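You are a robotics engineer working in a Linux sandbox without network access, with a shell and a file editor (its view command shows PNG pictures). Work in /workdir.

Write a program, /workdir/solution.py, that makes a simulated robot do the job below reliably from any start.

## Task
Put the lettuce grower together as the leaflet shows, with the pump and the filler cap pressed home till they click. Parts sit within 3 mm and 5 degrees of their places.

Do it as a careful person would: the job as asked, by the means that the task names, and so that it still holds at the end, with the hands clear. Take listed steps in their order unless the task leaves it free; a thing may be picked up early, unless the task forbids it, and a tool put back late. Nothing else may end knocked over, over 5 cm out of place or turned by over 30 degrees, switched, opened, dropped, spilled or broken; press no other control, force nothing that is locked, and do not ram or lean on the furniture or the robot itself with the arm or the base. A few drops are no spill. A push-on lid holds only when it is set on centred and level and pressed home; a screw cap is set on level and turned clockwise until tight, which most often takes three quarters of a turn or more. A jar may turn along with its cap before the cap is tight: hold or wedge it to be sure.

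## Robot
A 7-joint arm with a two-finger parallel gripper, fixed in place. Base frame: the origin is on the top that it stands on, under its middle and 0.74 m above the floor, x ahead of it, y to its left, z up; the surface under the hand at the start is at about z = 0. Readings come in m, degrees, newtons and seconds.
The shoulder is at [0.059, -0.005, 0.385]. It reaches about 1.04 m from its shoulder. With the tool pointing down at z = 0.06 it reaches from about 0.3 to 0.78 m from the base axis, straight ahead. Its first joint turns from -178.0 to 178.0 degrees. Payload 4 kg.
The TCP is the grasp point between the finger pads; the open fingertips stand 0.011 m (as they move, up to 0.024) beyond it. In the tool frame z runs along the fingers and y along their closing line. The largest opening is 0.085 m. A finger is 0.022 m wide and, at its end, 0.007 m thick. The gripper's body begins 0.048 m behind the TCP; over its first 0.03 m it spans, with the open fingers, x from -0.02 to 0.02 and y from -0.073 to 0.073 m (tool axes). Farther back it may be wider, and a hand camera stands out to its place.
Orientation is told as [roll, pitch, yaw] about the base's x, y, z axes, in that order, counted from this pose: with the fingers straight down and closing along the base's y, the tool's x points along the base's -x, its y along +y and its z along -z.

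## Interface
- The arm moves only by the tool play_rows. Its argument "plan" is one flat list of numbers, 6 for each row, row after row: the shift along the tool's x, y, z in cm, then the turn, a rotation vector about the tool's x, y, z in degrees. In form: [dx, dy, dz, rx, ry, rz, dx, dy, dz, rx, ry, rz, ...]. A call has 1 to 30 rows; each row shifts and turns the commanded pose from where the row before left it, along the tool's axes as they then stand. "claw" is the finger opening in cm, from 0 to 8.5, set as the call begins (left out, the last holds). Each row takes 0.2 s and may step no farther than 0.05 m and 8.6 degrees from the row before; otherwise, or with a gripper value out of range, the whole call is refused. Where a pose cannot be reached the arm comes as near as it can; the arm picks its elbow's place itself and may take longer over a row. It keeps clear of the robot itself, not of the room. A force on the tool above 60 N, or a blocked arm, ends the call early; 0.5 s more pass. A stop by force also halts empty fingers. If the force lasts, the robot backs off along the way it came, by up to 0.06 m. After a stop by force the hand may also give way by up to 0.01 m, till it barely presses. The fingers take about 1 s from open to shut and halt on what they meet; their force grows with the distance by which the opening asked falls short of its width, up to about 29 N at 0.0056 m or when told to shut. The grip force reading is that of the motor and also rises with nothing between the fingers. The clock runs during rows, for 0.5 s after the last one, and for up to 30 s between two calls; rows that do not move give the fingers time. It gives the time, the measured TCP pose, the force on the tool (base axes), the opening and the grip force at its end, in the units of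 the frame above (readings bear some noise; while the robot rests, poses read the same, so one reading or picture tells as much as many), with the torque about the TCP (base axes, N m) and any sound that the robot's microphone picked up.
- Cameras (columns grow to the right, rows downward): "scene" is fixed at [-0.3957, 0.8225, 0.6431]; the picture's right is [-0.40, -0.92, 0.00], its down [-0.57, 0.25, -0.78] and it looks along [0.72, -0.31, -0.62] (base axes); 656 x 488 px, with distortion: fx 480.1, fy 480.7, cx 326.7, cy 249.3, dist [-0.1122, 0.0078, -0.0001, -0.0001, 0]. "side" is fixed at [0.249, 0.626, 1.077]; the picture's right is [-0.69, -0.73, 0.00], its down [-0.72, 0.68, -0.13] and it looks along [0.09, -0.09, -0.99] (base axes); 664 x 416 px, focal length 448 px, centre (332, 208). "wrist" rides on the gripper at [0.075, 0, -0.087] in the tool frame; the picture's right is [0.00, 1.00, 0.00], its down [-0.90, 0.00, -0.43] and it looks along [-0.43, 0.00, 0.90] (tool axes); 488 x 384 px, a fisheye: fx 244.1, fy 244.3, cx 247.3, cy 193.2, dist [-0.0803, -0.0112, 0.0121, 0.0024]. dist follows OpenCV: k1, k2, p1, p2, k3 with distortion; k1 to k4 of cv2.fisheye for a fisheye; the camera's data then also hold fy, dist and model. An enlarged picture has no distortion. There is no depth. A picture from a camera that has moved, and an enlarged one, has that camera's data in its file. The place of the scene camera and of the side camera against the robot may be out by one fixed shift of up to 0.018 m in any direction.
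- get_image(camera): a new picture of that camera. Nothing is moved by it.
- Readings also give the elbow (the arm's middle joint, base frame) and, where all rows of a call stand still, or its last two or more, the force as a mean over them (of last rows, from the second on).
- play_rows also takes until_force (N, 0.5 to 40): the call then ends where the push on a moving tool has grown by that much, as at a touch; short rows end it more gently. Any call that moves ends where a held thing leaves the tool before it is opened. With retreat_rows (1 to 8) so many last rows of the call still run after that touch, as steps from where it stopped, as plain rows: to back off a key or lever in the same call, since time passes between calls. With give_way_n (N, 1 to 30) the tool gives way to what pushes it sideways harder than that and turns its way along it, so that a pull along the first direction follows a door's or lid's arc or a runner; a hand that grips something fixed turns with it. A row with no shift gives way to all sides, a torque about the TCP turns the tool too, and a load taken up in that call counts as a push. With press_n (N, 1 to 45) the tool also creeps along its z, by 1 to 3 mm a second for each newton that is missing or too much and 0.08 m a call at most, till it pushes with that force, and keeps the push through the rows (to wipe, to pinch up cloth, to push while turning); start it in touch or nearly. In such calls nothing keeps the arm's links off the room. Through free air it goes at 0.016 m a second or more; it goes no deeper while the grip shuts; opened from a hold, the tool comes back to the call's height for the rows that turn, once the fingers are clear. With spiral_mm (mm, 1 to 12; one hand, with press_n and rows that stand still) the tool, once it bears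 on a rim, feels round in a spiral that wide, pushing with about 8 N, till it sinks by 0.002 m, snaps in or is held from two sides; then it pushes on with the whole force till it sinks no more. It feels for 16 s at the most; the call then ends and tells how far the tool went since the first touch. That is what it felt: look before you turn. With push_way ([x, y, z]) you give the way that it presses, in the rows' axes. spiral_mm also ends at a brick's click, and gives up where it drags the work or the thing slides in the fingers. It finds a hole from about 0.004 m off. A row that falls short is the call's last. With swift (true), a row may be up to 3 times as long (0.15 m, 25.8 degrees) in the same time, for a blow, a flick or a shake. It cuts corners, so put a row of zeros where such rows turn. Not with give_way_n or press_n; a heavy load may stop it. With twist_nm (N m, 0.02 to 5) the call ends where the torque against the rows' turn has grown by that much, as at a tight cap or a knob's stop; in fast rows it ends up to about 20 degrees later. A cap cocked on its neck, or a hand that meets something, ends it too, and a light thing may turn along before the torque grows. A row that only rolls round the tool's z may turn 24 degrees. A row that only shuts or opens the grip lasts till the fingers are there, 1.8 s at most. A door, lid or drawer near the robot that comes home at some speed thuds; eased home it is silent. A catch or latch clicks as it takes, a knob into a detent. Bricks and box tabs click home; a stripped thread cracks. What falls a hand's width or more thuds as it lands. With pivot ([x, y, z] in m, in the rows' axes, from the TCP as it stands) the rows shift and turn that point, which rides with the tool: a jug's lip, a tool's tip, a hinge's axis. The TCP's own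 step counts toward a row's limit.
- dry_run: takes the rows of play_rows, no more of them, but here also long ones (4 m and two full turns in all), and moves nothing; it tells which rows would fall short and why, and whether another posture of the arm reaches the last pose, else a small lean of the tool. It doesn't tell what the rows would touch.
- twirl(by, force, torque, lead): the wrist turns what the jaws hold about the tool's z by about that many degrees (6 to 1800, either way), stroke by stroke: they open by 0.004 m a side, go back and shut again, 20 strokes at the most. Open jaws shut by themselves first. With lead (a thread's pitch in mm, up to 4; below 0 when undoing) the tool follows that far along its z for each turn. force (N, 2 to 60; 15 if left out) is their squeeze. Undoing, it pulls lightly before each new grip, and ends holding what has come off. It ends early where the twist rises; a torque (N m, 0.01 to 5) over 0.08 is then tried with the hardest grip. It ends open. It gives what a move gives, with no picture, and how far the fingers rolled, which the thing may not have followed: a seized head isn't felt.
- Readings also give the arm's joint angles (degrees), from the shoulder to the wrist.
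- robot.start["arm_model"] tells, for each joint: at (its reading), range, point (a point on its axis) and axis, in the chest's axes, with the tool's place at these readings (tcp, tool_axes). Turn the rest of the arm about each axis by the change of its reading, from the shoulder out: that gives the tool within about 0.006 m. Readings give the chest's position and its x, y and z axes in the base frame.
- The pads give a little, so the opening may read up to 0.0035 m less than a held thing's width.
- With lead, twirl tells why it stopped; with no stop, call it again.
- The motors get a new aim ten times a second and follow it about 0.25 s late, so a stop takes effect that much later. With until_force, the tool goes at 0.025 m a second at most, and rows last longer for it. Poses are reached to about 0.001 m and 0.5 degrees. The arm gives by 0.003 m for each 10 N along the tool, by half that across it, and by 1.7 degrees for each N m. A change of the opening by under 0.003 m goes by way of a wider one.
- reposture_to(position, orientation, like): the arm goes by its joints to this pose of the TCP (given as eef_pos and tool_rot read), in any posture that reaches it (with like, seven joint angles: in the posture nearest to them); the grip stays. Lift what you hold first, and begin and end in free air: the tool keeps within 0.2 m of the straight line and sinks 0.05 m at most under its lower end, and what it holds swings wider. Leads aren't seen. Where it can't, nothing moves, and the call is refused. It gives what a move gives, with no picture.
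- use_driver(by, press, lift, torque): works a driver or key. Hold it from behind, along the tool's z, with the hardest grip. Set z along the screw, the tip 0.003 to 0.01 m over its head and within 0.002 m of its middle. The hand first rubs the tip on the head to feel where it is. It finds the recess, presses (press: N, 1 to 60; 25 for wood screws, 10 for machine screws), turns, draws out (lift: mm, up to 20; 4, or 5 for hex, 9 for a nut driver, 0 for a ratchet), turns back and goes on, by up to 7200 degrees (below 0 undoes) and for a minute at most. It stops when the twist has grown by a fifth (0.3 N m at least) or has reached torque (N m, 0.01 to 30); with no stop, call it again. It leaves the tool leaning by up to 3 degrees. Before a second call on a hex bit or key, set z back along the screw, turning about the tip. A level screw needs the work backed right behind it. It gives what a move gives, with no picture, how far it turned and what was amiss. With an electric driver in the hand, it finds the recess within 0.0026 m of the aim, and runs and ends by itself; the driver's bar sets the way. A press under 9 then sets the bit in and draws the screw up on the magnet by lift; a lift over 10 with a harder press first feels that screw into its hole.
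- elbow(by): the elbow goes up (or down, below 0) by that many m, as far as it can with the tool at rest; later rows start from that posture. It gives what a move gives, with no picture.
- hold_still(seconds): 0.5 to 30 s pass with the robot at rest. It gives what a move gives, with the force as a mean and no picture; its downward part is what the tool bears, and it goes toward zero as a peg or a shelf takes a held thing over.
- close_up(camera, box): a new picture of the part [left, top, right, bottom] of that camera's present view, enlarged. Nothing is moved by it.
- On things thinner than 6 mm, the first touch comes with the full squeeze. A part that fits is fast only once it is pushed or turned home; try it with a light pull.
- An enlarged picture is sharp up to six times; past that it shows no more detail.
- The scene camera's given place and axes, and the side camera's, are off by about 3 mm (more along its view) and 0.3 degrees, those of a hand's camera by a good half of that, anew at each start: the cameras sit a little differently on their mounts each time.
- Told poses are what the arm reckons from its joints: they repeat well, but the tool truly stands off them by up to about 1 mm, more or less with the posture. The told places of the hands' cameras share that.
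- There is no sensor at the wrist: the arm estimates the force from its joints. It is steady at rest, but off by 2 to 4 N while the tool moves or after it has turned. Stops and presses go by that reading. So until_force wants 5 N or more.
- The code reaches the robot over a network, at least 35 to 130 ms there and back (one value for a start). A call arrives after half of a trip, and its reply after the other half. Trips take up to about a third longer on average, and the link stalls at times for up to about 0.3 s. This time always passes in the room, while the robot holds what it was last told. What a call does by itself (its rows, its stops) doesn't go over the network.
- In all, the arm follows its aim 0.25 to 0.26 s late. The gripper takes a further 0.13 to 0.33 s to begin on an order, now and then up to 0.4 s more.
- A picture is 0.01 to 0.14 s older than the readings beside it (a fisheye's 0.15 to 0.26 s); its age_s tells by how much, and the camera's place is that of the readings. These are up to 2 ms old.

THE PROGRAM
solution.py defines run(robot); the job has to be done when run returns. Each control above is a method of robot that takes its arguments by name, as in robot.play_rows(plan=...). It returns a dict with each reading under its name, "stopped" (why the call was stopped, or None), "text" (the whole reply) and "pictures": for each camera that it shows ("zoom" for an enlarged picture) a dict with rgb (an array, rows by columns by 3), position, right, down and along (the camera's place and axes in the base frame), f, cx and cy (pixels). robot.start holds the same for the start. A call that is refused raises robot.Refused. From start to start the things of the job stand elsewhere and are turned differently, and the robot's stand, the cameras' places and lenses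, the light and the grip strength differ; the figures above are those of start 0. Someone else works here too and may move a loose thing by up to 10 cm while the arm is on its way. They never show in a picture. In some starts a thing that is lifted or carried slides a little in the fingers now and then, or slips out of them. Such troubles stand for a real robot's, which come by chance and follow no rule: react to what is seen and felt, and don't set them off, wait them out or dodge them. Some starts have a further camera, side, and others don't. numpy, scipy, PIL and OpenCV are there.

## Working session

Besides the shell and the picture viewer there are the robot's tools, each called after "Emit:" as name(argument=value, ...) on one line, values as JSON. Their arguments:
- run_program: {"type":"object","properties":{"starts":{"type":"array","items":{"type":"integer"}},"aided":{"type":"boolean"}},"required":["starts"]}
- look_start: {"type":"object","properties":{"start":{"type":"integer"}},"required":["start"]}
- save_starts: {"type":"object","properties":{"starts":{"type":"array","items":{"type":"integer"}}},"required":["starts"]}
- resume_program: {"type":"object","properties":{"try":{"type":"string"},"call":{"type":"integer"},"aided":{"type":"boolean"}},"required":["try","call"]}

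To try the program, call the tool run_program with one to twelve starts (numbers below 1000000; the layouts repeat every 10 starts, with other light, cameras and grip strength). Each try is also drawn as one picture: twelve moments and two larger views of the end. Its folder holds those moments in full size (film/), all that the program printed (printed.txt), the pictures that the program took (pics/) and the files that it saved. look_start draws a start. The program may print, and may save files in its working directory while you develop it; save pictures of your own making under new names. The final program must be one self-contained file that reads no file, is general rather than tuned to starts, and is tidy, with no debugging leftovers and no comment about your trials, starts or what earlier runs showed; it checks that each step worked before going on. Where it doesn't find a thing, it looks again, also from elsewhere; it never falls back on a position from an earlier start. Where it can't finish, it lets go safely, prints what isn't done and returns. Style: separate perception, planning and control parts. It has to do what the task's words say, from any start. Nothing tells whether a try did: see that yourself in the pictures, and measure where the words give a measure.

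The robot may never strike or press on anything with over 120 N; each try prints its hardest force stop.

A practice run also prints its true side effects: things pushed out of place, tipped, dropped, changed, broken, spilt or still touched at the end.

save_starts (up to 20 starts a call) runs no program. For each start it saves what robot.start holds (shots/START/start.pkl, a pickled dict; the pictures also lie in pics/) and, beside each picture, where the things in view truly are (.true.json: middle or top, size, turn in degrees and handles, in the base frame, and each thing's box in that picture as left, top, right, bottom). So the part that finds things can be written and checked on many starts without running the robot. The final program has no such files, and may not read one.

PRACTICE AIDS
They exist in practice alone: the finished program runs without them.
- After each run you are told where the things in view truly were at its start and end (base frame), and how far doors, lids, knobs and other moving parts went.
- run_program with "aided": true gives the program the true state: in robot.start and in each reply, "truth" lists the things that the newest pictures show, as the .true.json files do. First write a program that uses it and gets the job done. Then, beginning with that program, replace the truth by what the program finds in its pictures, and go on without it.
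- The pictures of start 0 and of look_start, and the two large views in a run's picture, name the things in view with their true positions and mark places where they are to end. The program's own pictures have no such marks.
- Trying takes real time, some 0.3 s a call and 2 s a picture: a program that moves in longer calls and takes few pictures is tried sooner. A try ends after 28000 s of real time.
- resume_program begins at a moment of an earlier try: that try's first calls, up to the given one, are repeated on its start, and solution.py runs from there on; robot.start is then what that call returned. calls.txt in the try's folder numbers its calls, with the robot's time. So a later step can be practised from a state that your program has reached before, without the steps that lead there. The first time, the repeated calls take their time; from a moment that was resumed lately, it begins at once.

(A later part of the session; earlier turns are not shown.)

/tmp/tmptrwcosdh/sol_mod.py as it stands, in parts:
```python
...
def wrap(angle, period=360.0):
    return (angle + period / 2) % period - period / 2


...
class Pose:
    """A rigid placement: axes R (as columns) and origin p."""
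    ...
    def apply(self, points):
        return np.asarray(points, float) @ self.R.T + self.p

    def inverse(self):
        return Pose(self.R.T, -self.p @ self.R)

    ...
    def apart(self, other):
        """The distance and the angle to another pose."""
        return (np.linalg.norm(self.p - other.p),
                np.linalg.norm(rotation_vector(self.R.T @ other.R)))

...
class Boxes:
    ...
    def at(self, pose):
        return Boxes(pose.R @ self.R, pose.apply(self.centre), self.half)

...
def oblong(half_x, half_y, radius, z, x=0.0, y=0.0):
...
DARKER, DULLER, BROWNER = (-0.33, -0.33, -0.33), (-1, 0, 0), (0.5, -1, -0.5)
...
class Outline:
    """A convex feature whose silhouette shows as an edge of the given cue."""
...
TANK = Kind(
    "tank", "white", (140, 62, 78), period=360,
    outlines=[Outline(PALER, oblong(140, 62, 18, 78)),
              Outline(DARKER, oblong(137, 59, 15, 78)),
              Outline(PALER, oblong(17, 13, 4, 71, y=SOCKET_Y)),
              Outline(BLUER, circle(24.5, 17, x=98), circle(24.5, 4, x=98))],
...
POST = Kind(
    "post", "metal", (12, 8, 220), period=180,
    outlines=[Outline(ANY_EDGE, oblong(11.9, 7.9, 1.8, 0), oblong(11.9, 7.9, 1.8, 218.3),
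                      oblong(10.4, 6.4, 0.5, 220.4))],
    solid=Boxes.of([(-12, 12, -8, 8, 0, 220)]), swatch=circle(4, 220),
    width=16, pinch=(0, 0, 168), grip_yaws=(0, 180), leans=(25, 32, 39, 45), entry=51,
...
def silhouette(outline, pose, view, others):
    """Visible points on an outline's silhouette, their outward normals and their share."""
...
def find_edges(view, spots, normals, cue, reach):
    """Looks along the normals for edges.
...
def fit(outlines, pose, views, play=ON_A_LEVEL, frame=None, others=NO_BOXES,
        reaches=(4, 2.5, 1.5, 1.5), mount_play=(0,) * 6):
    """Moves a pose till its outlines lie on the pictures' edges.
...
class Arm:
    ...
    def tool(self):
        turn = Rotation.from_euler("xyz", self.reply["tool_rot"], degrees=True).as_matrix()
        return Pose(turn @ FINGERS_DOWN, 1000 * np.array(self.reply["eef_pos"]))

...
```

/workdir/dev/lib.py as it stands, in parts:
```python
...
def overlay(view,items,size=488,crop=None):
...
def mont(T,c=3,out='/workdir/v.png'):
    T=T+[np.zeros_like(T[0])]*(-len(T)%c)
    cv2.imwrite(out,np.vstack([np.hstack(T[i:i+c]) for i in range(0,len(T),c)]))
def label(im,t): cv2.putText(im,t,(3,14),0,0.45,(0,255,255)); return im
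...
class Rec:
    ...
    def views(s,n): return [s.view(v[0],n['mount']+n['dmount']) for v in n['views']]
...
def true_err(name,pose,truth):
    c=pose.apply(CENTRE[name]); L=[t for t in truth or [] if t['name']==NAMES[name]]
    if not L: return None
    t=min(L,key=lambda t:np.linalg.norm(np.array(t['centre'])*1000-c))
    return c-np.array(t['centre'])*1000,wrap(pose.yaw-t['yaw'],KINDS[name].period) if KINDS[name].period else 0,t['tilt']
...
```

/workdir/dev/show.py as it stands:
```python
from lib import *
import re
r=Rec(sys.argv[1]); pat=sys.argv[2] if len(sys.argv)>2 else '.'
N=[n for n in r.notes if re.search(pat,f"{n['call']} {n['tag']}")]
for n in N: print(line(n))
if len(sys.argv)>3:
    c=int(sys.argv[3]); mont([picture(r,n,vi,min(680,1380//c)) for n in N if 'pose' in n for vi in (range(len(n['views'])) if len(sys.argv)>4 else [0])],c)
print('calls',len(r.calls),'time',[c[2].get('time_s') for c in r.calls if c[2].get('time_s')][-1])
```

View /workdir/v.png

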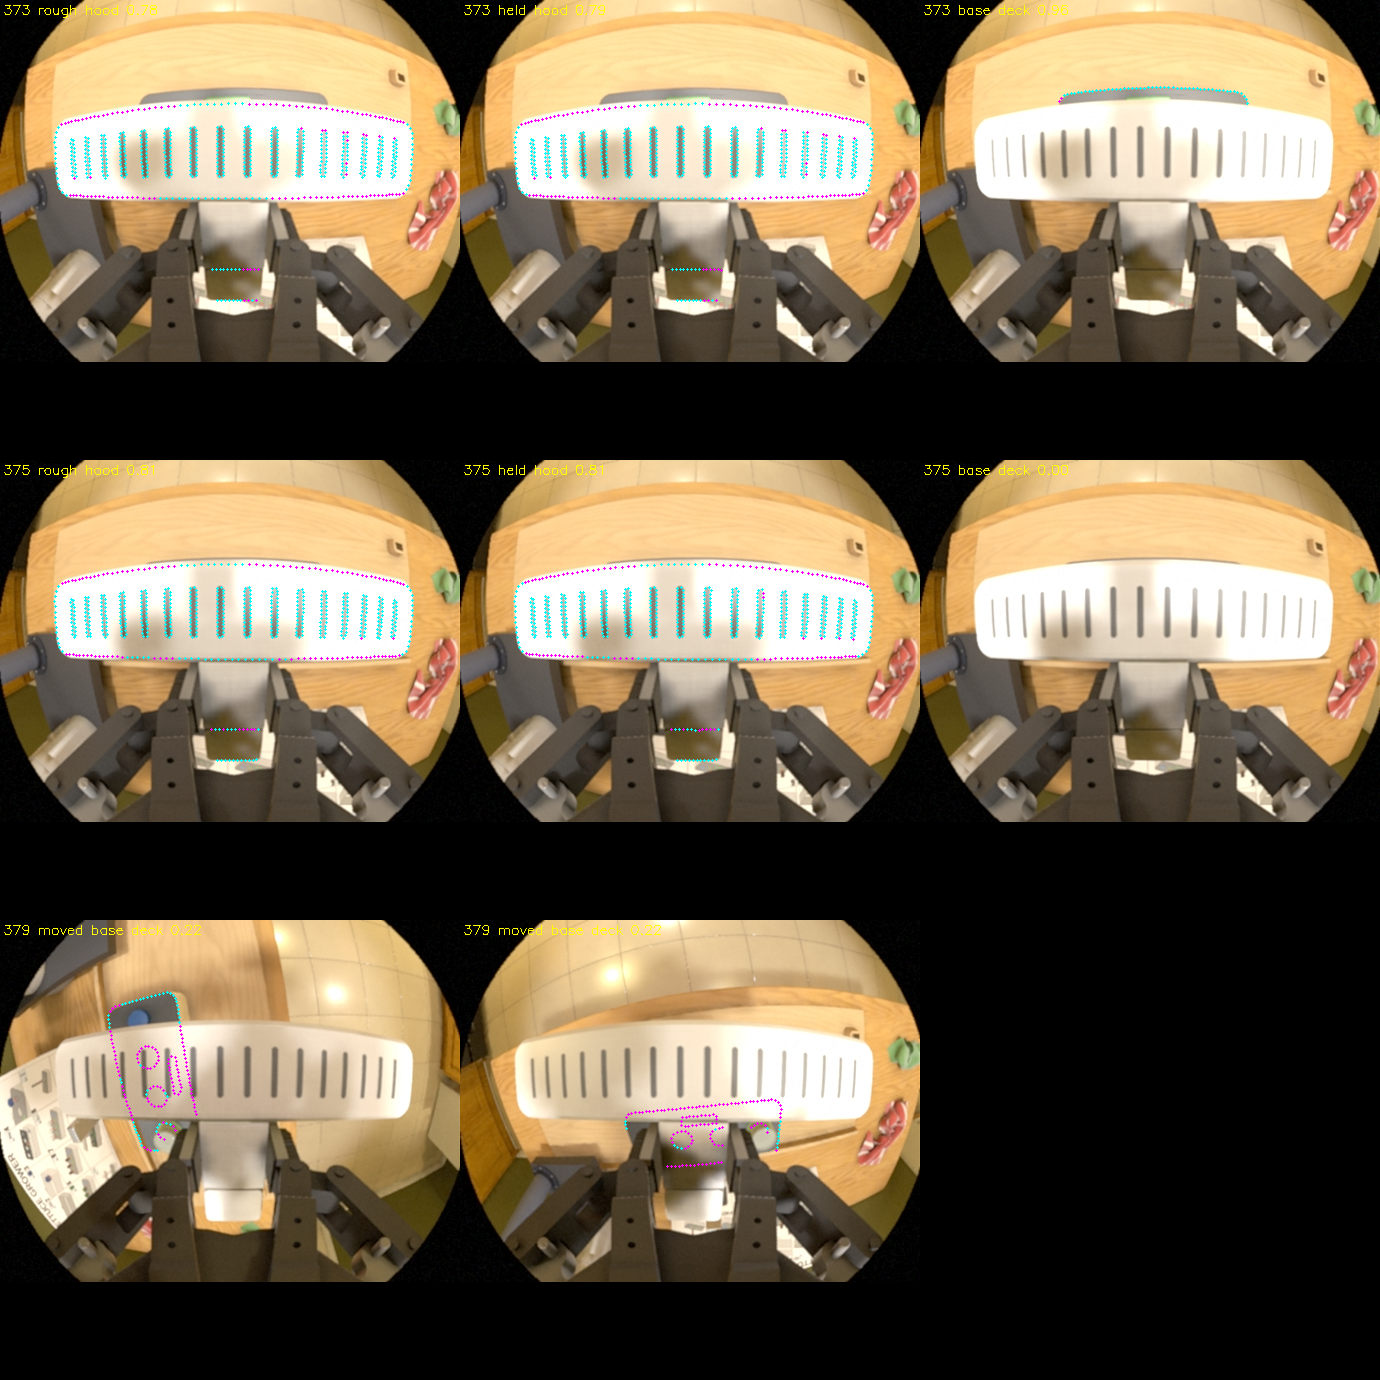

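```bash
cd /workdir/dev; python3 show.py 048_start69 '^(2[6-9][0-9]|3[0-9][0-9]) ' | grep -v "rough\|firm" | cut -c1-170; python3 show.py 048_start72 '^(25[0-9]|2[6-8][0-9]) |survey post' | cut -c1-170
```

```text
 262 held dome         s0.69 f0.46 v0.92 err [ 0.4 -0.1 -1. ] y0.0 tilt 0.3/4 d [0.1 0.3 0. ]
 262 base deck         s0.79 f0.47 v0.34 err [-0.1  1.1 -0. ] y-0.1 tilt 0.0/0
 266 insert: proud -1.0 F [0.9, 0.9, -0.3] click False
 269 verify dome       s0.82 f0.62 v1.00 err [-0.5 -0.  -0.5] y0.0 tilt 0.4/0 d [ 0.7 -0.1 -0.5]
 276 refind post       s0.82 f0.73 v0.54 err [0.4 0.1 0. ] y-0.6 tilt 0.0/0
 282 between post      s0.72 f0.74 v1.00 err [0.4 0.2 0. ] y-0.6 tilt 0.0/0
 285 draw: 0 57.1 [-0.1, 1.0, -1.6]
 288 held post         s0.83 f0.80 v0.56 err [-1.4 -0.3 -2.3] y-0.4 tilt 1.7/0 d [ 1.9  0.2 -2.4]
 288 base deck         s0.88 f0.85 v0.26 err [-0.7  0.5 -0. ] y-0.8 tilt 0.0/0
 292 insert: proud 50.0 F [0.4, -0.4, 0.5] click False
 296 held post         s0.90 f0.83 v0.57 err [-1.4 -0.1 -3. ] y0.1 tilt 2.1/0 d [ 1.6 -0.  -3. ]
 296 base deck         s0.85 f0.59 v0.26 err [-1.7  0.1 -0. ] y-0.8 tilt 0.0/0
 301 spiral:  -8.2, 125.8, 70.5, 53.0, 36.5]
elbow: [0.1, 0.1819, 0.7622]
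joints allow a turn about the tool's z of: [120.0, -140.0]
the tool went since the first touch: [-0.0005, 0.0004, -0.0016]
chest position: [0.0, -0.0002, 0.3848]
chest axes: [[1.0, 0.0, 0.0001], [0.0, 1.0, 0.0001], [-0.0001, -0.0001, 1.0]]
 302 insert: proud 48.4 F [0.4, -1.2, 0.8] click False
 306 held post         s0.79 f0.73 v0.57 err [ 0.1  0.1 -2.1] y0.1 tilt 0.1/2 d [-1.3  0.6 -0.5]
 306 base deck         s0.83 f0.78 v0.31 err [-0.8  0.6 -0. ] y-0.8 tilt 0.0/0
 311 spiral: -9.9, 125.3, 70.6, 53.5, 36.4]
elbow: [0.107, 0.184, 0.7601]
joints allow a turn about the tool's z of: [210.0, -140.0]
the tool went since the first touch: [0.0002, -0.0003, -0.0016]
chest position: [0.0, -0.0002, 0.3848]
chest axes: [[1.0, 0.0, 0.0001], [0.0, 1.0, 0.0001], [-0.0001, -0.0001, 1.0]]
 312 insert: proud 46.5 F [-1.3, 0.0, 0.3] click False
 316 held post         s0.93 f0.73 v0.57 err [-0.5  0.6 -2.4] y-0.5 tilt 1.4/3 d [-5.5 -0.3  0.3]
 316 base deck         s0.84 f0.78 v0.27 err [-1.3 -0.4 -0. ] y-0.8 tilt 0.0/0
 321 spiral: 11.2, 123.9, 70.4, 55.1, 35.9]
elbow: [0.1131, 0.191, 0.756]
joints allow a turn about the tool's z of: [210.0, -140.0]
the tool went since the first touch: [-0.0004, 0.0002, -0.0014]
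chest position: [0.0, -0.0002, 0.3848]
chest axes: [[1.0, 0.0, 0.0001], [0.0, 1.0, 0.0001], [-0.0001, -0.0001, 1.0]]
 322 insert: proud 44.6 F [0.4, 0.3, 1.2] click False
 326 held post         s0.85 f0.71 v0.58 err [-2.   0.4 -3.9] y-0.5 tilt 1.7/5 d [-2.6  0.3  1.3]
 326 base deck         s0.87 f0.83 v0.27 err [-0.8 -0.4 -0. ] y-0.8 tilt 0.0/0
 330 insert: proud 44.3 F [0.1, 0.2, 0.4] click False
 331 mishap: the post does not go into its place
 338 set down: 18.2 [-1.2, -0.9, 2.4]
 347 refind post       s0.21 f0.11 v0.53 err [-105.2  -20.    90. ] y-14.8 tilt 0.0/101
 347 mishap: the post is not where it was
 364 guess post        s0.81 f0.65 v0.85 err [-10.   -1.5   1.8] y-0.7 tilt 83.0/101
 368 found post        s0.78 f0.49 v0.70 err [-10.2  -1.4   0.4] y-0.6 tilt 82.0/101
 370 refind post       s0.69 f0.60 v1.00 err [-11.   -0.7   0.4] y-0.5 tilt 82.0/101
 376 between post      s0.82 f0.76 v1.00 err [-11.   -1.3   0.4] y-0.5 tilt 82.0/101
 381 held post         s0.76 f0.59 v0.54 err [ 1.9 -0.3 22.3] y-0.6 tilt 1.4/178 d [ 7.1 -0.8 10.6]
 381 base deck         s0.95 f0.89 v0.41 err [ 1.2 -1.1 -0. ] y-0.2 tilt 0.0/0
 384 insert: proud 61.1 F [0.4, -0.8, 0.2] click False
 388 held post         s0.86 f0.79 v0.57 err [ 1.2 -0.   8.2] y-0.6 tilt 0.7/178 d [-2.2 -0.4 -3.6]
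 388 base deck         s0.93 f0.88 v0.40 err [ 1.6 -1.  -0. ] y-0.0 tilt 0.0/0
 392 insert: proud 11.9 F [0.5, 0.7, -0.2] click False
calls 426 time 756.7
  10 survey post       s0.71 f0.53 v0.77 err [-3.   0.7  0. ] y1.4 tilt 0.0/0
  18 survey post       s0.59 f0.42 v0.71 err [30.5  0.2  0. ] y-6.6 tilt 0.0/0
 250 between dome      s0.62 f0.50 v1.00 err [-1.  -0.3  0. ] y0.0 tilt 0.0/0
 253 rough dome        s0.64 f0.39 v0.88 err [-0.6 -0.3 -0.3] y0.0 tilt 4.1/0 d [ 2.2  0.  -0.4]
 254 firm dome         s0.38 f0.63 v0.92 err [-1.3 -0.6  0.1] y0.0 tilt 0.1/0 d [ 0.2 -0.6  0. ]
 254 held dome         s0.72 f0.52 v0.92 err [-0.5 -0.3 -0.1] y0.0 tilt 4.3/0 d [ 2.4  0.  -0.1]
 254 base deck         s0.97 f0.65 v0.34 err [-0.3 -0.6 -0. ] y0.2 tilt 0.0/0
 256 rough dome        s0.67 f0.47 v0.86 err [-0.3 -0.2 -0.5] y0.0 tilt 0.4/4 d [-0.2  0.1 -0.3]
 257 firm dome         s0.71 f0.67 v0.92 err [-0.1 -0.1 -0.2] y0.0 tilt 0.3/4 d [-0.   0.2  0. ]
 257 held dome         s0.72 f0.51 v0.92 err [-0.1 -0.1 -0.4] y0.0 tilt 0.4/4 d [ 0.   0.1 -0.2]
 257 base deck         s0.93 f0.55 v0.35 err [ 0.2 -0.8 -0. ] y0.2 tilt 0.0/0
 261 insert: proud 1.2 F [0.1, -0.7, 2.5] click False
 264 verify dome       s0.81 f0.65 v1.00 err [ 0.  -0.7 -0.1] y0.0 tilt 0.9/0 d [ 0.1 -0.4 -0.1]
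 264 mishap: no grip on the post is free and within reach
 278 guess post        s0.66 f0.41 v0.90 err [ 0.1 -0.  -0. ] y-3.5 tilt 0.0/0
 282 found post        s0.70 f0.55 v0.86 err [ 0.1  0.6 -0. ] y-0.4 tilt 0.0/0
calls 337 time 571.7
```

```bash
cd /workdir/dev; cat > t_sock.py <<'E'
from lib import *
import glob
T=[]
for run in sys.argv[1].split(','):
    r=Rec(run)
    for i,n in enumerate(r.notes):
        if n['tag']!='held post' or len(T)>=int(sys.argv[2]): continue
        b=r.notes[i+1]; V=r.views(n); P=Pose(*n['pose']); D=Pose(*b['pose']); tank=D@Pose(p=(0,0,-70))
        T.append(label(overlay(V[1],[(POST.outlines,P),([TANK.outlines[2]],tank)],450,(tank.apply((0,75,85)),70)),f"{run} {n['call']}"))
mont(T,3)
E
python3 t_sock.py 048_start69,048_start70 6; python3 - <<'E'
from lib import *
import glob
for d in sorted(glob.glob('/workdir/runs/0[23]*')+glob.glob('/workdir/runs/048*')):
    try: r=Rec(d.split('/')[-1])
    except Exception: continue
    o=[];held=False
    for n in r.notes:
        if n['tag']=='held post': held=True
        elif n['tag']=='insert' and held: o.append(n['text'].split()[1]); held=False
        elif n['tag']=='survey post' and n['truth']:
            e=true_err('post',Pose(*n['pose']),n['truth']); o.append(f'[{np.linalg.norm(e[0]):.0f}]' if e else '[?]')
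    if any('[' not in x for x in o): print(d[-11:],*o,end=' | ')
E
```

```text
020_start21 [1] 11.6 13.2 13.5 6.9 [1] [421] [843] | 020_start24 [1] -0.1 | 020_start25 [3] 12.3 19.5 21.6 18.8 [3] [3] | 021_start21 [1] 0.4 | 021_start25 [3] 0.8 | 021_start26 [2] 0.2 | 021_start27 [3] -0.2 | 021_start28 [2] -0.2 | 021_start30 [5] 49.8 -0.5 | 031_start42 [4] [1] 0.0 | 031_start43 [1] [1] 0.1 | 031_start49 [3] [3] -0.8 | 038_start49 22.9 | 048_start64 [1] [1] 1.3 | 048_start65 [3] [1] 3.2 | 048_start66 [0] [1] 0.0 | 048_start67 [1] [1] -0.6 | 048_start68 [2] [1] -0.3 | 048_start69 [1] [1] 50.0 48.4 46.5 44.6 44.3 61.1 11.9 | 048_start70 [8] [8] 0.2 | 048_start71 [2] [1] -0.4 | 048_start72 [3] [31] 0.2 | 048_start73 [2] [1] 0.1 | 048_start74 [1] [1] 0.4 | 048_start75 [3] [1] -0.1 | 
```

View /workdir/v.png

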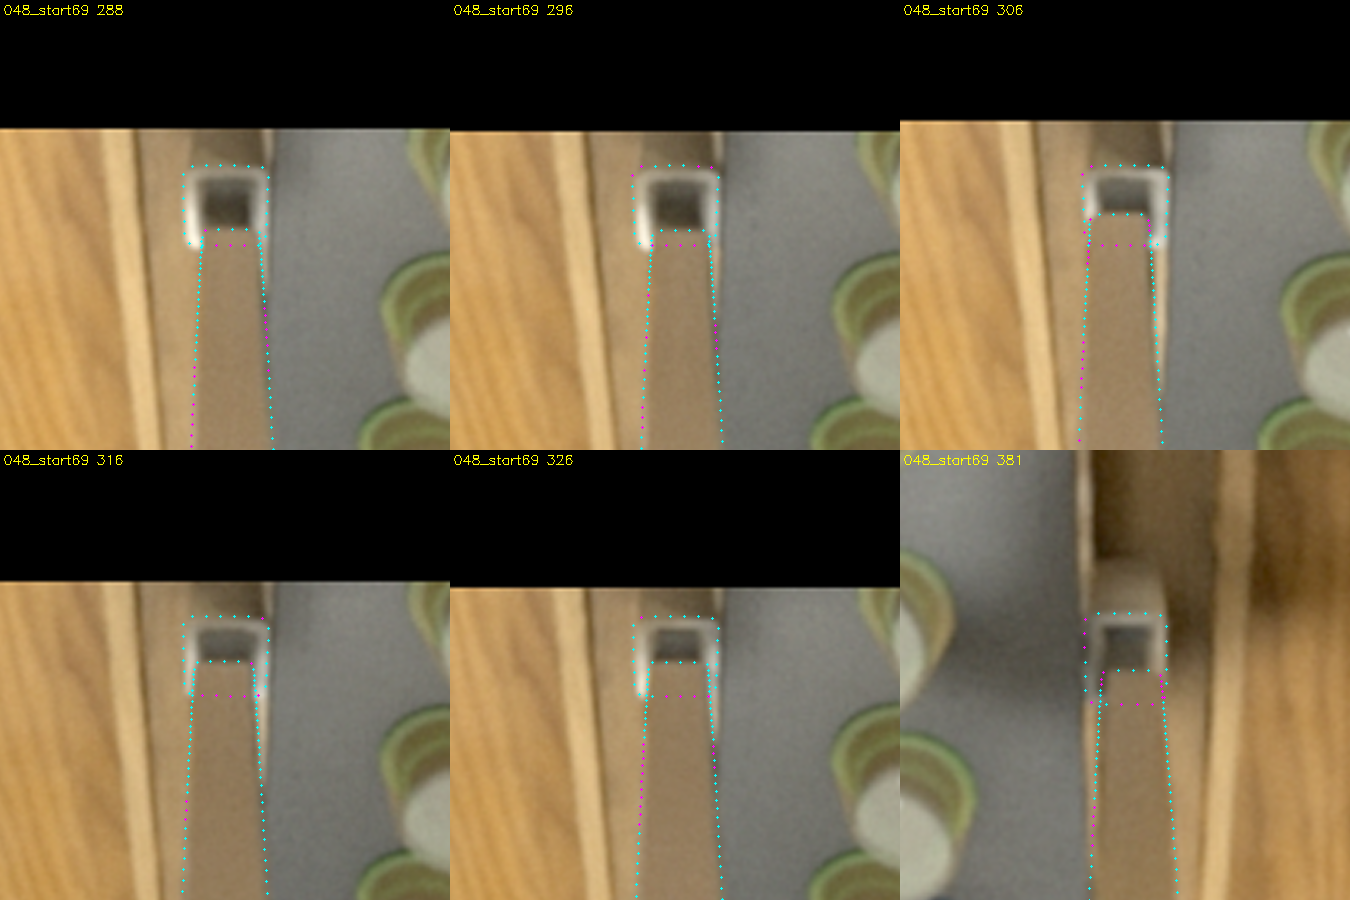

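```bash
cd /workdir/dev; python3 show.py 048_start69 '^(28[78]|29[56]|30[56]|31[56]|32[56]) .*post' | cut -c1-150; cat > t_sock2.py <<'E'
from lib import *
T=[]
for run in '048_start69,048_start70,048_start65,048_start67,048_start72,048_start74'.split(','):
    r=Rec(run)
    i,n=[(i,n) for i,n in enumerate(r.notes) if n['tag']=='held post'][0]
    b=r.notes[i+1]; V=r.views(n); P=Pose(*n['pose']); D=Pose(*b['pose']); tank=D@Pose(p=(0,0,-70))
    T.append(label(overlay(V[0],[(POST.outlines,P),([TANK.outlines[2]],tank)],450),f"{run} {n['call']}"))
    if len(T)==1: T.append(label(overlay(V[1],[(POST.outlines,P)],450),f"{run} {n['call']}"))
mont(T[:6],3)
E
python3 t_sock2.py
```

```text
 287 rough post        s0.84 f0.76 v0.79 err [-1.1 -0.4 -2.2] y-0.4 tilt 1.3/0 d [ 1.5 -0.1 -2.3]
 288 firm post         s0.78 f0.80 v0.55 err [ 0.3 -0.3  0.1] y-0.4 tilt 0.2/0 d [ 0.1  0.2 -0. ]
 288 held post         s0.83 f0.80 v0.56 err [-1.4 -0.3 -2.3] y-0.4 tilt 1.7/0 d [ 1.9  0.2 -2.4]
 295 rough post        s0.85 f0.70 v0.79 err [-0.7 -0.1 -2.8] y0.1 tilt 1.5/0 d [ 1.2 -0.1 -2.8]
 296 firm post         s0.84 f0.76 v0.54 err [-0.  -0.1  0. ] y0.2 tilt 0.3/0 d [-0.5 -0.  -0. ]
 296 held post         s0.90 f0.83 v0.57 err [-1.4 -0.1 -3. ] y0.1 tilt 2.1/0 d [ 1.6 -0.  -3. ]
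 305 rough post        s0.79 f0.72 v0.76 err [-5.  -0.1 -0.9] y0.1 tilt 6.8/2 d [-19.3   0.3   1.4]
 306 firm post         s0.79 f0.74 v0.57 err [ 0.3  0.1 -1.6] y0.1 tilt 0.3/2 d [-1.6  0.6 -0. ]
 306 held post         s0.79 f0.73 v0.57 err [ 0.1  0.1 -2.1] y0.1 tilt 0.1/2 d [-1.3  0.6 -0.5]
 315 rough post        s0.91 f0.69 v0.76 err [ 0.3 -0.4 -2.1] y-0.5 tilt 1.8/3 d [-5.3 -0.2  0.6]
 316 firm post         s0.90 f0.80 v0.58 err [-2.2  0.5 -2.7] y-0.5 tilt 0.3/3 d [-5.  -0.3 -0. ]
 316 held post         s0.93 f0.73 v0.57 err [-0.5  0.6 -2.4] y-0.5 tilt 1.4/3 d [-5.5 -0.3  0.3]
 325 rough post        s0.82 f0.70 v0.79 err [-1.8  0.3 -3.9] y-0.5 tilt 1.7/5 d [-2.4  0.1  1.3]
 326 firm post         s0.80 f0.82 v0.59 err [-2.9  0.3 -5.2] y-0.5 tilt 0.8/5 d [-1.8  0.3  0. ]
 326 held post         s0.85 f0.71 v0.58 err [-2.   0.4 -3.9] y-0.5 tilt 1.7/5 d [-2.6  0.3  1.3]
calls 426 time 756.7
```

View /workdir/v.png

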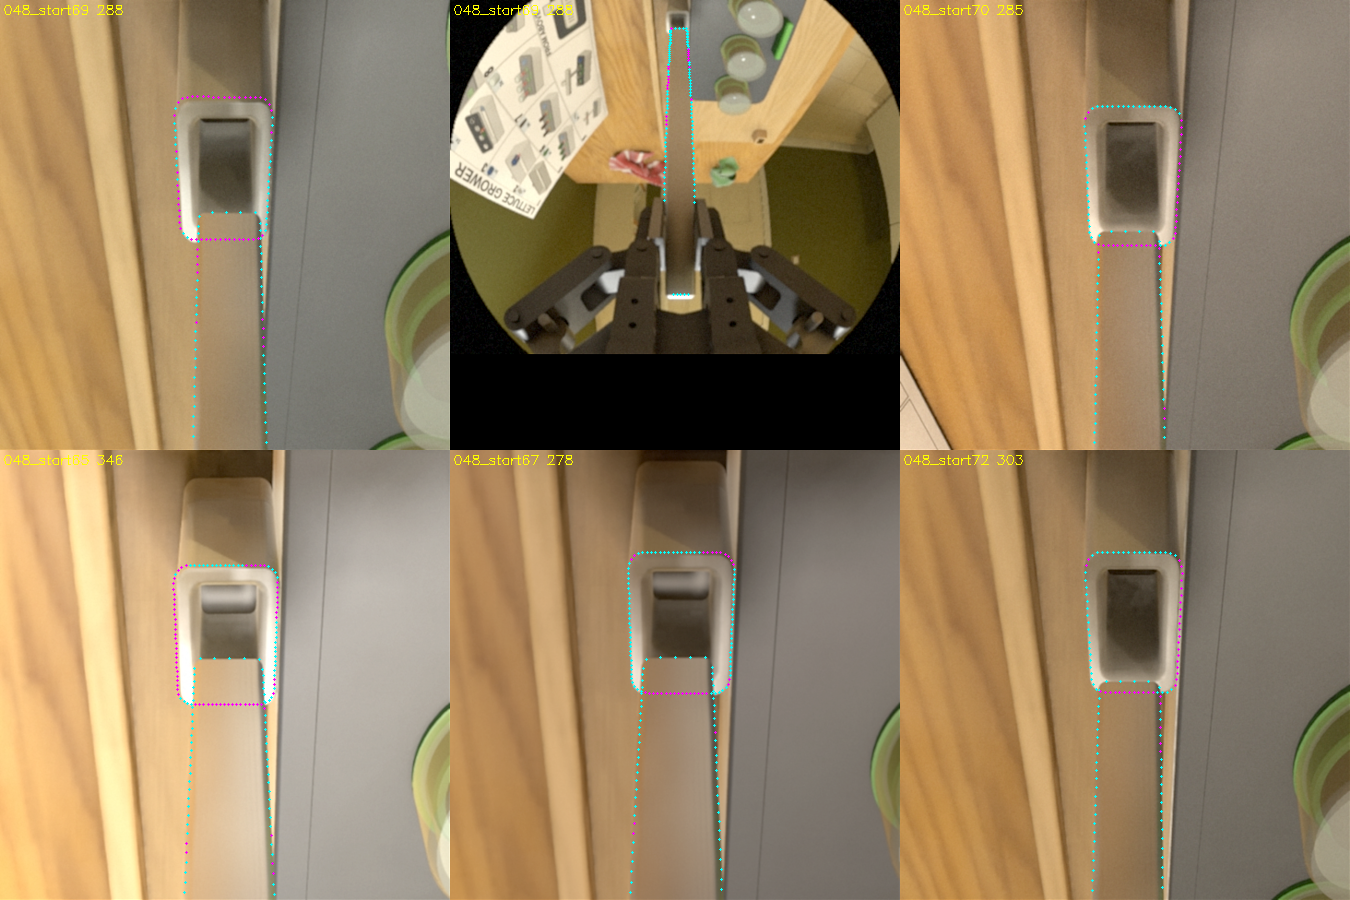

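```bash
cd /workdir/dev; cat > t_sock3.py <<'E'
from lib import *
import glob
runs=[d.split('/')[-1] for p in ('021','031','048') for d in sorted(glob.glob(f'/workdir/runs/{p}*'))]
MOUTH=Outline(DARKER,oblong(12.5,8.5,0.5,69.5,y=75))
for run in runs:
    r=Rec(run)
    for i,n in enumerate(r.notes):
        if n['tag']!='held post': continue
        b=r.notes[i+1]; V=r.views(n); P=Pose(*n['pose']); D=Pose(*b['pose']); tank=D@Pose(p=(0,0,-70))
        res=next((m['text'].split()[1] for m in r.notes[i+2:i+5] if m['tag']=='insert'),'-')
        others=POST.solid.at(P); fr=tank@Pose(p=(0,75,71))
        s=fit([TANK.outlines[2]],tank,V[:1],(3,3,0,0,0,0),fr,others,reaches=(2.5,1.5,1,1))
        s2=fit([MOUTH],tank,V[:1],(3,3,0,0,0,0),fr,others,reaches=(2.5,1.5,1,1))
        sp,nn,_=silhouette(MOUTH,s.pose,V[0],others); off,g=find_edges(V[0],sp,nn,DARKER,1.5); off=off/np.linalg.norm(g,axis=1)
        L=s.pose.inverse().apply(sp)-(0,75,0)
        m=[np.nanmedian(off[k]) if k.any() else np.nan for k in (L[:,1]>8.4,L[:,1]<-8.4,np.abs(L[:,0])>12.4)]
        tr=[t for t in n['truth'] or [] if t['name']=='grower tank']
        e=lambda q:(q.apply((0,75,0))[:2]-(np.array(tr[0]['centre'][:2])*1000+(0,-62))) if tr else None
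        print(run[-7:],n['call'],'->',res,'outer',(s.pose.p-tank.p)[:2],f's{s.support:.2f} f{s.firmness:.2f}','mouth',(s2.pose.p-tank.p)[:2],f's{s2.support:.2f} f{s2.firmness:.2f}','edges',np.array(m),'err deck',e(tank),'mouth',e(s2.pose))
E
python3 t_sock3.py 2>&1 | grep -v Warn
```

```text
  return _methods._mean(a, axis=axis, dtype=dtype,
  ret = ret.dtype.type(ret / rcount)
start21 273 -> 0.4 outer [0.4 0.6] s0.87 f0.85 mouth [-0.7 -1.6] s0.85 f0.83 edges [-0.7  0.9  1.1] err deck [-1.3  0.1] mouth [-2.  -1.5]
start25 273 -> 0.8 outer [0.6 0.6] s0.97 f0.95 mouth [ 0.3 -1. ] s0.87 f0.84 edges [-1.   1.3  0.2] err deck [-3.8 -1.1] mouth [-3.4 -2.1]
start26 270 -> 0.2 outer [1.  0.3] s0.99 f0.97 mouth [-0.1 -1.4] s0.69 f0.69 edges [-0.3  1.3  1. ] err deck [-3.1  0.8] mouth [-3.2 -0.6]
start27 282 -> -0.2 outer [0.2 0.6] s0.79 f0.73 mouth [-0.   1.3] s0.80 f0.73 edges [-0.3  0.8  0.2] err deck [-1.2  1.2] mouth [-1.3  2.6]
start28 277 -> -0.2 outer [0.4 0.6] s0.94 f0.93 mouth [-0.6  0.2] s0.66 f0.50 edges [-0.8 -0.4  1. ] err deck [-0.6  0.9] mouth [-1.2  1.1]
start30 279 -> 49.8 outer [0.4 0. ] s0.69 f0.54 mouth [0.2 1.2] s0.87 f0.84 edges [-0.7 -0.1  0.1] err deck [-2.5  0.2] mouth [-2.3  1.4]
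start30 287 -> -0.5 outer [1.3 0.2] s0.79 f0.70 mouth [ 0.8 -1.4] s0.81 f0.79 edges [ 1.5 -0.1  0.4] err deck [-3.5  0. ] mouth [-2.7 -1.4]
Traceback (most recent call last):
  File "/workdir/dev/t_sock3.py", line 14, in <module>
    sp,nn,_=silhouette(MOUTH,s.pose,V[0],others); off,g=find_edges(V[0],sp,nn,DARKER,1.5); off=off/np.linalg.norm(g,axis=1)
                                                        ~~~~~~~~~~^^^^^^^^^^^^^^^^^^^^^^^
  File "/tmp/tmpz1nna6dy/sol_mod.py", line 529, in find_edges
    profile = sum(read_pixels(view.rgb, lines + shift * along[:, None])
              ~~~^^^^^^^^^^^^^^^^^^^^^^^^^^^^^^^^^^^^^^^^^^^^^^^^^^^^^^
  File "/tmp/tmpz1nna6dy/sol_mod.py", line 529, in <genexpr>
    profile = sum(read_pixels(view.rgb, lines + shift * along[:, None])
                  ~~~~~~~~~~~^^^^^^^^^^^^^^^^^^^^^^^^^^^^^^^^^^^^^^^^^^
  File "/tmp/tmpz1nna6dy/sol_mod.py", line 450, in read_pixels
    return cv2.remap(image, pixels[..., 0], pixels[..., 1], cv2.INTER_LINEAR,
           ~~~~~~~~~^^^^^^^^^^^^^^^^^^^^^^^^^^^^^^^^^^^^^^^^^^^^^^^^^^^^^^^^^
cv2.error: OpenCV(4.12.0) /io/opencv/modules/imgproc/src/imgwarp.cpp:1703: error: (-215:Assertion failed) !_map1.empty() in function 'remap'
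```

```bash
cd /workdir/dev; cat > t_sock3.py <<'E'
from lib import *
import glob
runs=[d.split('/')[-1] for p in ('021_start30','031','048') for d in sorted(glob.glob(f'/workdir/runs/{p}*'))]
T=[]
for run in runs:
    r=Rec(run)
    for i,n in enumerate(r.notes):
        if n['tag']!='held post': continue
        b=r.notes[i+1]; V=r.views(n); P=Pose(*n['pose']); D=Pose(*b['pose']); tank=D@Pose(p=(0,0,-70)); F=Pose(*r.notes[i-1]['pose'])
        res=next((m['text'].split()[1] for m in r.notes[i+2:i+5] if m['tag']=='insert'),'-')
        others=POST.solid.at(P); fr=tank@Pose(p=(0,75,71))
        s=fit([TANK.outlines[2]],tank,V[:1],(3,3,0,0,0,0),fr,others,reaches=(2.5,1.5,1,1))
        print(run[-7:],n['call'],'->',res,'outer',(s.pose.p-tank.p)[:2],f's{s.support:.2f} f{s.firmness:.2f} v{s.seen:.2f}','yaw',round(wrap(tank.yaw-180),1),'firm',round(r.notes[i-1]['q'][0],2),'slid',round(n['q'][0],2),P.p-F.p,'lean',round(180-V[1].tool.tilt))
        if len(T)<6 and (run[-2:] in('30','64','70') or n['call'] in(288,306)): T.append(label(overlay(V[0],[([TANK.outlines[2]],s.pose,others)],450,(fr.p,21)),f"{run} {n['call']}"))
mont(T,3)
E
python3 t_sock3.py 2>&1 | grep -v Warn
```

```text
start30 279 -> 49.8 outer [0.4 0. ] s0.69 f0.54 v0.82 yaw -0.3 firm 0.83 slid 0.82 [-1.5  0.1  2.8] lean 45
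start30 287 -> -0.5 outer [1.3 0.2] s0.79 f0.70 v0.78 yaw -0.4 firm 0.82 slid 0.79 [-0.2  0.1 -8.6] lean 45
start42 296 -> 0.0 outer [0.4 0.5] s0.87 f0.86 v0.55 yaw -0.6 firm 0.89 slid 0.62 [-22.   -1.   -1.1] lean 45
start43 287 -> 0.1 outer [-0.1 -0.5] s0.66 f0.52 v0.78 yaw -0.5 firm 0.9 slid 0.9 [-0.1  0.   0.2] lean 25
start49 287 -> -0.8 outer [0.4 0.6] s0.92 f0.89 v0.80 yaw -0.6 firm 0.87 slid 0.89 [ 4.7 -0.1 -1.2] lean 45
start64 304 -> 1.3 outer [0.4 0.6] s0.80 f0.71 v0.75 yaw -0.6 firm 0.8 slid 0.87 [ 0.7 -0.  -2. ] lean 25
start65 346 -> 3.2 outer [0.5 0.9] s0.93 f0.91 v0.81 yaw -0.2 firm 0.85 slid 0.91 [ 1.4 -0.  -4. ] lean 25
start66 302 -> 0.0 outer [-0.5  0.1] s0.95 f0.95 v0.81 yaw -0.0 firm 0.9 slid 0.92 [ 1.4  0.1 -3.3] lean 25
start67 278 -> -0.6 outer [0.3 0.4] s0.90 f0.86 v0.77 yaw -0.1 firm 0.88 slid 0.93 [ 1.1  0.1 -2.4] lean 25
start68 285 -> -0.3 outer [-0.3  0. ] s0.98 f0.95 v0.81 yaw -0.2 firm 0.9 slid 0.9 [ 1.3  0.  -2.9] lean 25
start69 288 -> 50.0 outer [0.9 0.6] s0.91 f0.87 v0.76 yaw -0.8 firm 0.78 slid 0.83 [ 1.8  0.  -2.4] lean 45
start69 296 -> 48.4 outer [2.  1.1] s0.85 f0.78 v0.81 yaw -0.8 firm 0.84 slid 0.9 [ 2.2  0.  -3. ] lean 45
start69 306 -> 46.5 outer [1.3 0.1] s0.92 f0.87 v0.69 yaw -0.8 firm 0.79 slid 0.79 [ 0.3  0.  -0.5] lean 45
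start69 316 -> 44.6 outer [1.5 0.4] s0.92 f0.89 v0.73 yaw -0.8 firm 0.9 slid 0.93 [-0.4 -0.   0.3] lean 45
start69 326 -> 44.3 outer [1.1 0.6] s0.84 f0.78 v0.77 yaw -0.8 firm 0.8 slid 0.85 [-0.8 -0.1  1.3] lean 44
start69 381 -> 61.1 outer [-0.2  0.7] s0.92 f0.87 v0.72 yaw -0.2 firm 0.67 slid 0.76 [ 4.7 -0.4 10.6] lean 25
start69 388 -> 11.9 outer [-1.   0.8] s0.91 f0.84 v0.74 yaw -0.0 firm 0.84 slid 0.86 [-1.5 -0.1 -3.6] lean 25
start70 285 -> 0.2 outer [-0.2 -0.7] s0.75 f0.63 v0.81 yaw -0.2 firm 0.82 slid 0.87 [ 1.4 -0.1 -1.8] lean 45
start71 287 -> -0.4 outer [0.1 0.1] s0.97 f0.97 v0.73 yaw -0.5 firm 0.8 slid 0.89 [-0.6 -0.1  0.7] lean 25
start72 303 -> 0.2 outer [-0.1 -0.3] s0.66 f0.49 v0.82 yaw -0.1 firm 0.91 slid 0.94 [ 4.2 -0.2  0.2] lean 45
start73 297 -> 0.1 outer [ 0.5 -0.3] s0.69 f0.54 v0.77 yaw -0.4 firm 0.83 slid 0.91 [-1.3 -0.1  2.5] lean 25
start74 281 -> 0.4 outer [-0.3  0.1] s0.91 f0.90 v0.79 yaw 0.0 firm 0.94 slid 0.94 [-0.2  0.   0.2] lean 25
start75 294 -> -0.1 outer [-0.3  0.1] s0.78 f0.69 v0.80 yaw -0.2 firm 0.9 slid 0.94 [-0.2  0.1  0.1] lean 25
```

View /workdir/v.png

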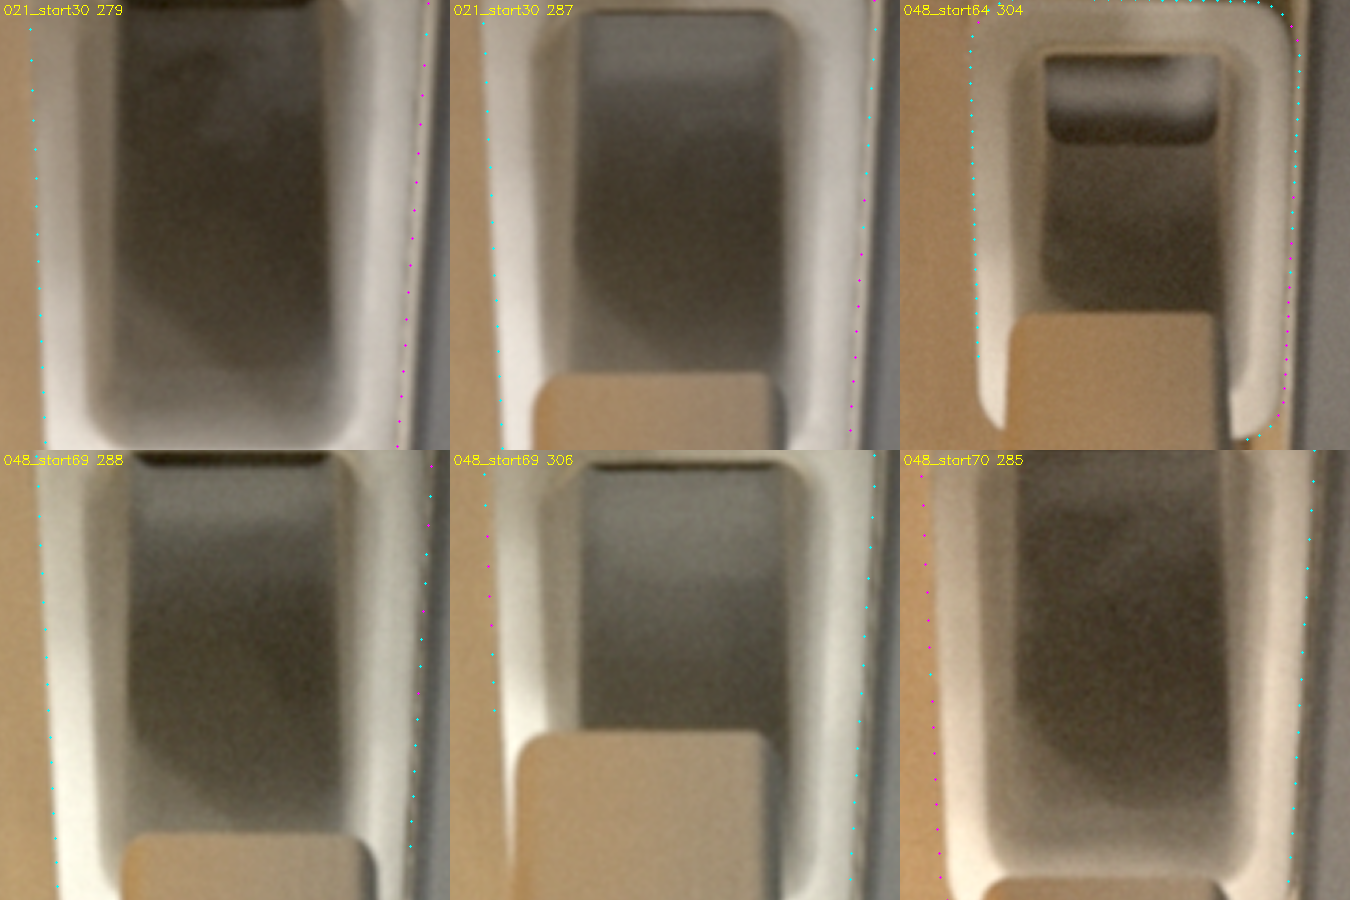

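```bash
cd /workdir/dev; python3 - <<'E' 2>&1 | cut -c1-260
from lib import *
import glob,collections
S_=collections.defaultdict(list); SP=[]; FAIL=collections.Counter()
for d in sorted(glob.glob('/workdir/runs/0[234]*')):
    try: r=Rec(d.split('/')[-1])
    except Exception: continue
    first=False; kind=None
    for i,n in enumerate(r.notes):
        t=n['tag']
        if t.startswith('between'): first=True
        if t.startswith('held') and 'pose' in n:
            kind=t[5:]
            if first and n['was'] and n['truth'] and d[-11:-8] in('020','021','031','048'):
                P=Pose(*n['pose']); W=Pose(*n['was']); e=true_err(kind,P,n['truth'])
                S_[kind].append((d[-2:],round(P.apart(W)[1],1),(P.p-W.p).round().tolist(),e and e[2]))
            first=False
        if t=='spiral': SP.append((d[-11:],kind,r.notes[i+1].get('text','')[:11]))
for k,v in S_.items():
    big=[x for x in v if x[1]>2.8]
    print(k,len(v),len(big),[(x[0],x[1],x[2][2],x[3]) for x in big[:9]])
print(SP)
E
```

```text
post 28 2 [('27', np.float64(3.9), -3.0, 1), ('42', np.float64(6.7), -1.0, 0)]
pump 16 2 [('41', np.float64(9.2), 9.0, 0), ('43', np.float64(3.3), 2.0, 0)]
deck 16 0 []
filler cap 16 2 [('42', np.float64(2.9), -0.0, 0), ('70', np.float64(3.3), 1.0, 0)]
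basket 48 0 []
pod 48 0 []
dome 48 5 [('42', np.float64(4.3), -1.0, 0), ('49', np.float64(4.4), 0.0, 0), ('69', np.float64(3.4), -1.0, 0), ('70', np.float64(4.4), -1.0, 0), ('72', np.float64(4.3), -0.0, 0)]
hood 15 2 [('65', np.float64(3.6), -4.0, 3), ('68', np.float64(3.6), -2.0, 4)]
[('024_start22', 'deck', 'proud -0.5 '), ('027_start32', 'deck', 'proud -1.2 '), ('048_start69', 'post', 'proud 48.4 '), ('048_start69', 'post', 'proud 46.5 '), ('048_start69', 'post', 'proud 44.6 ')]
```

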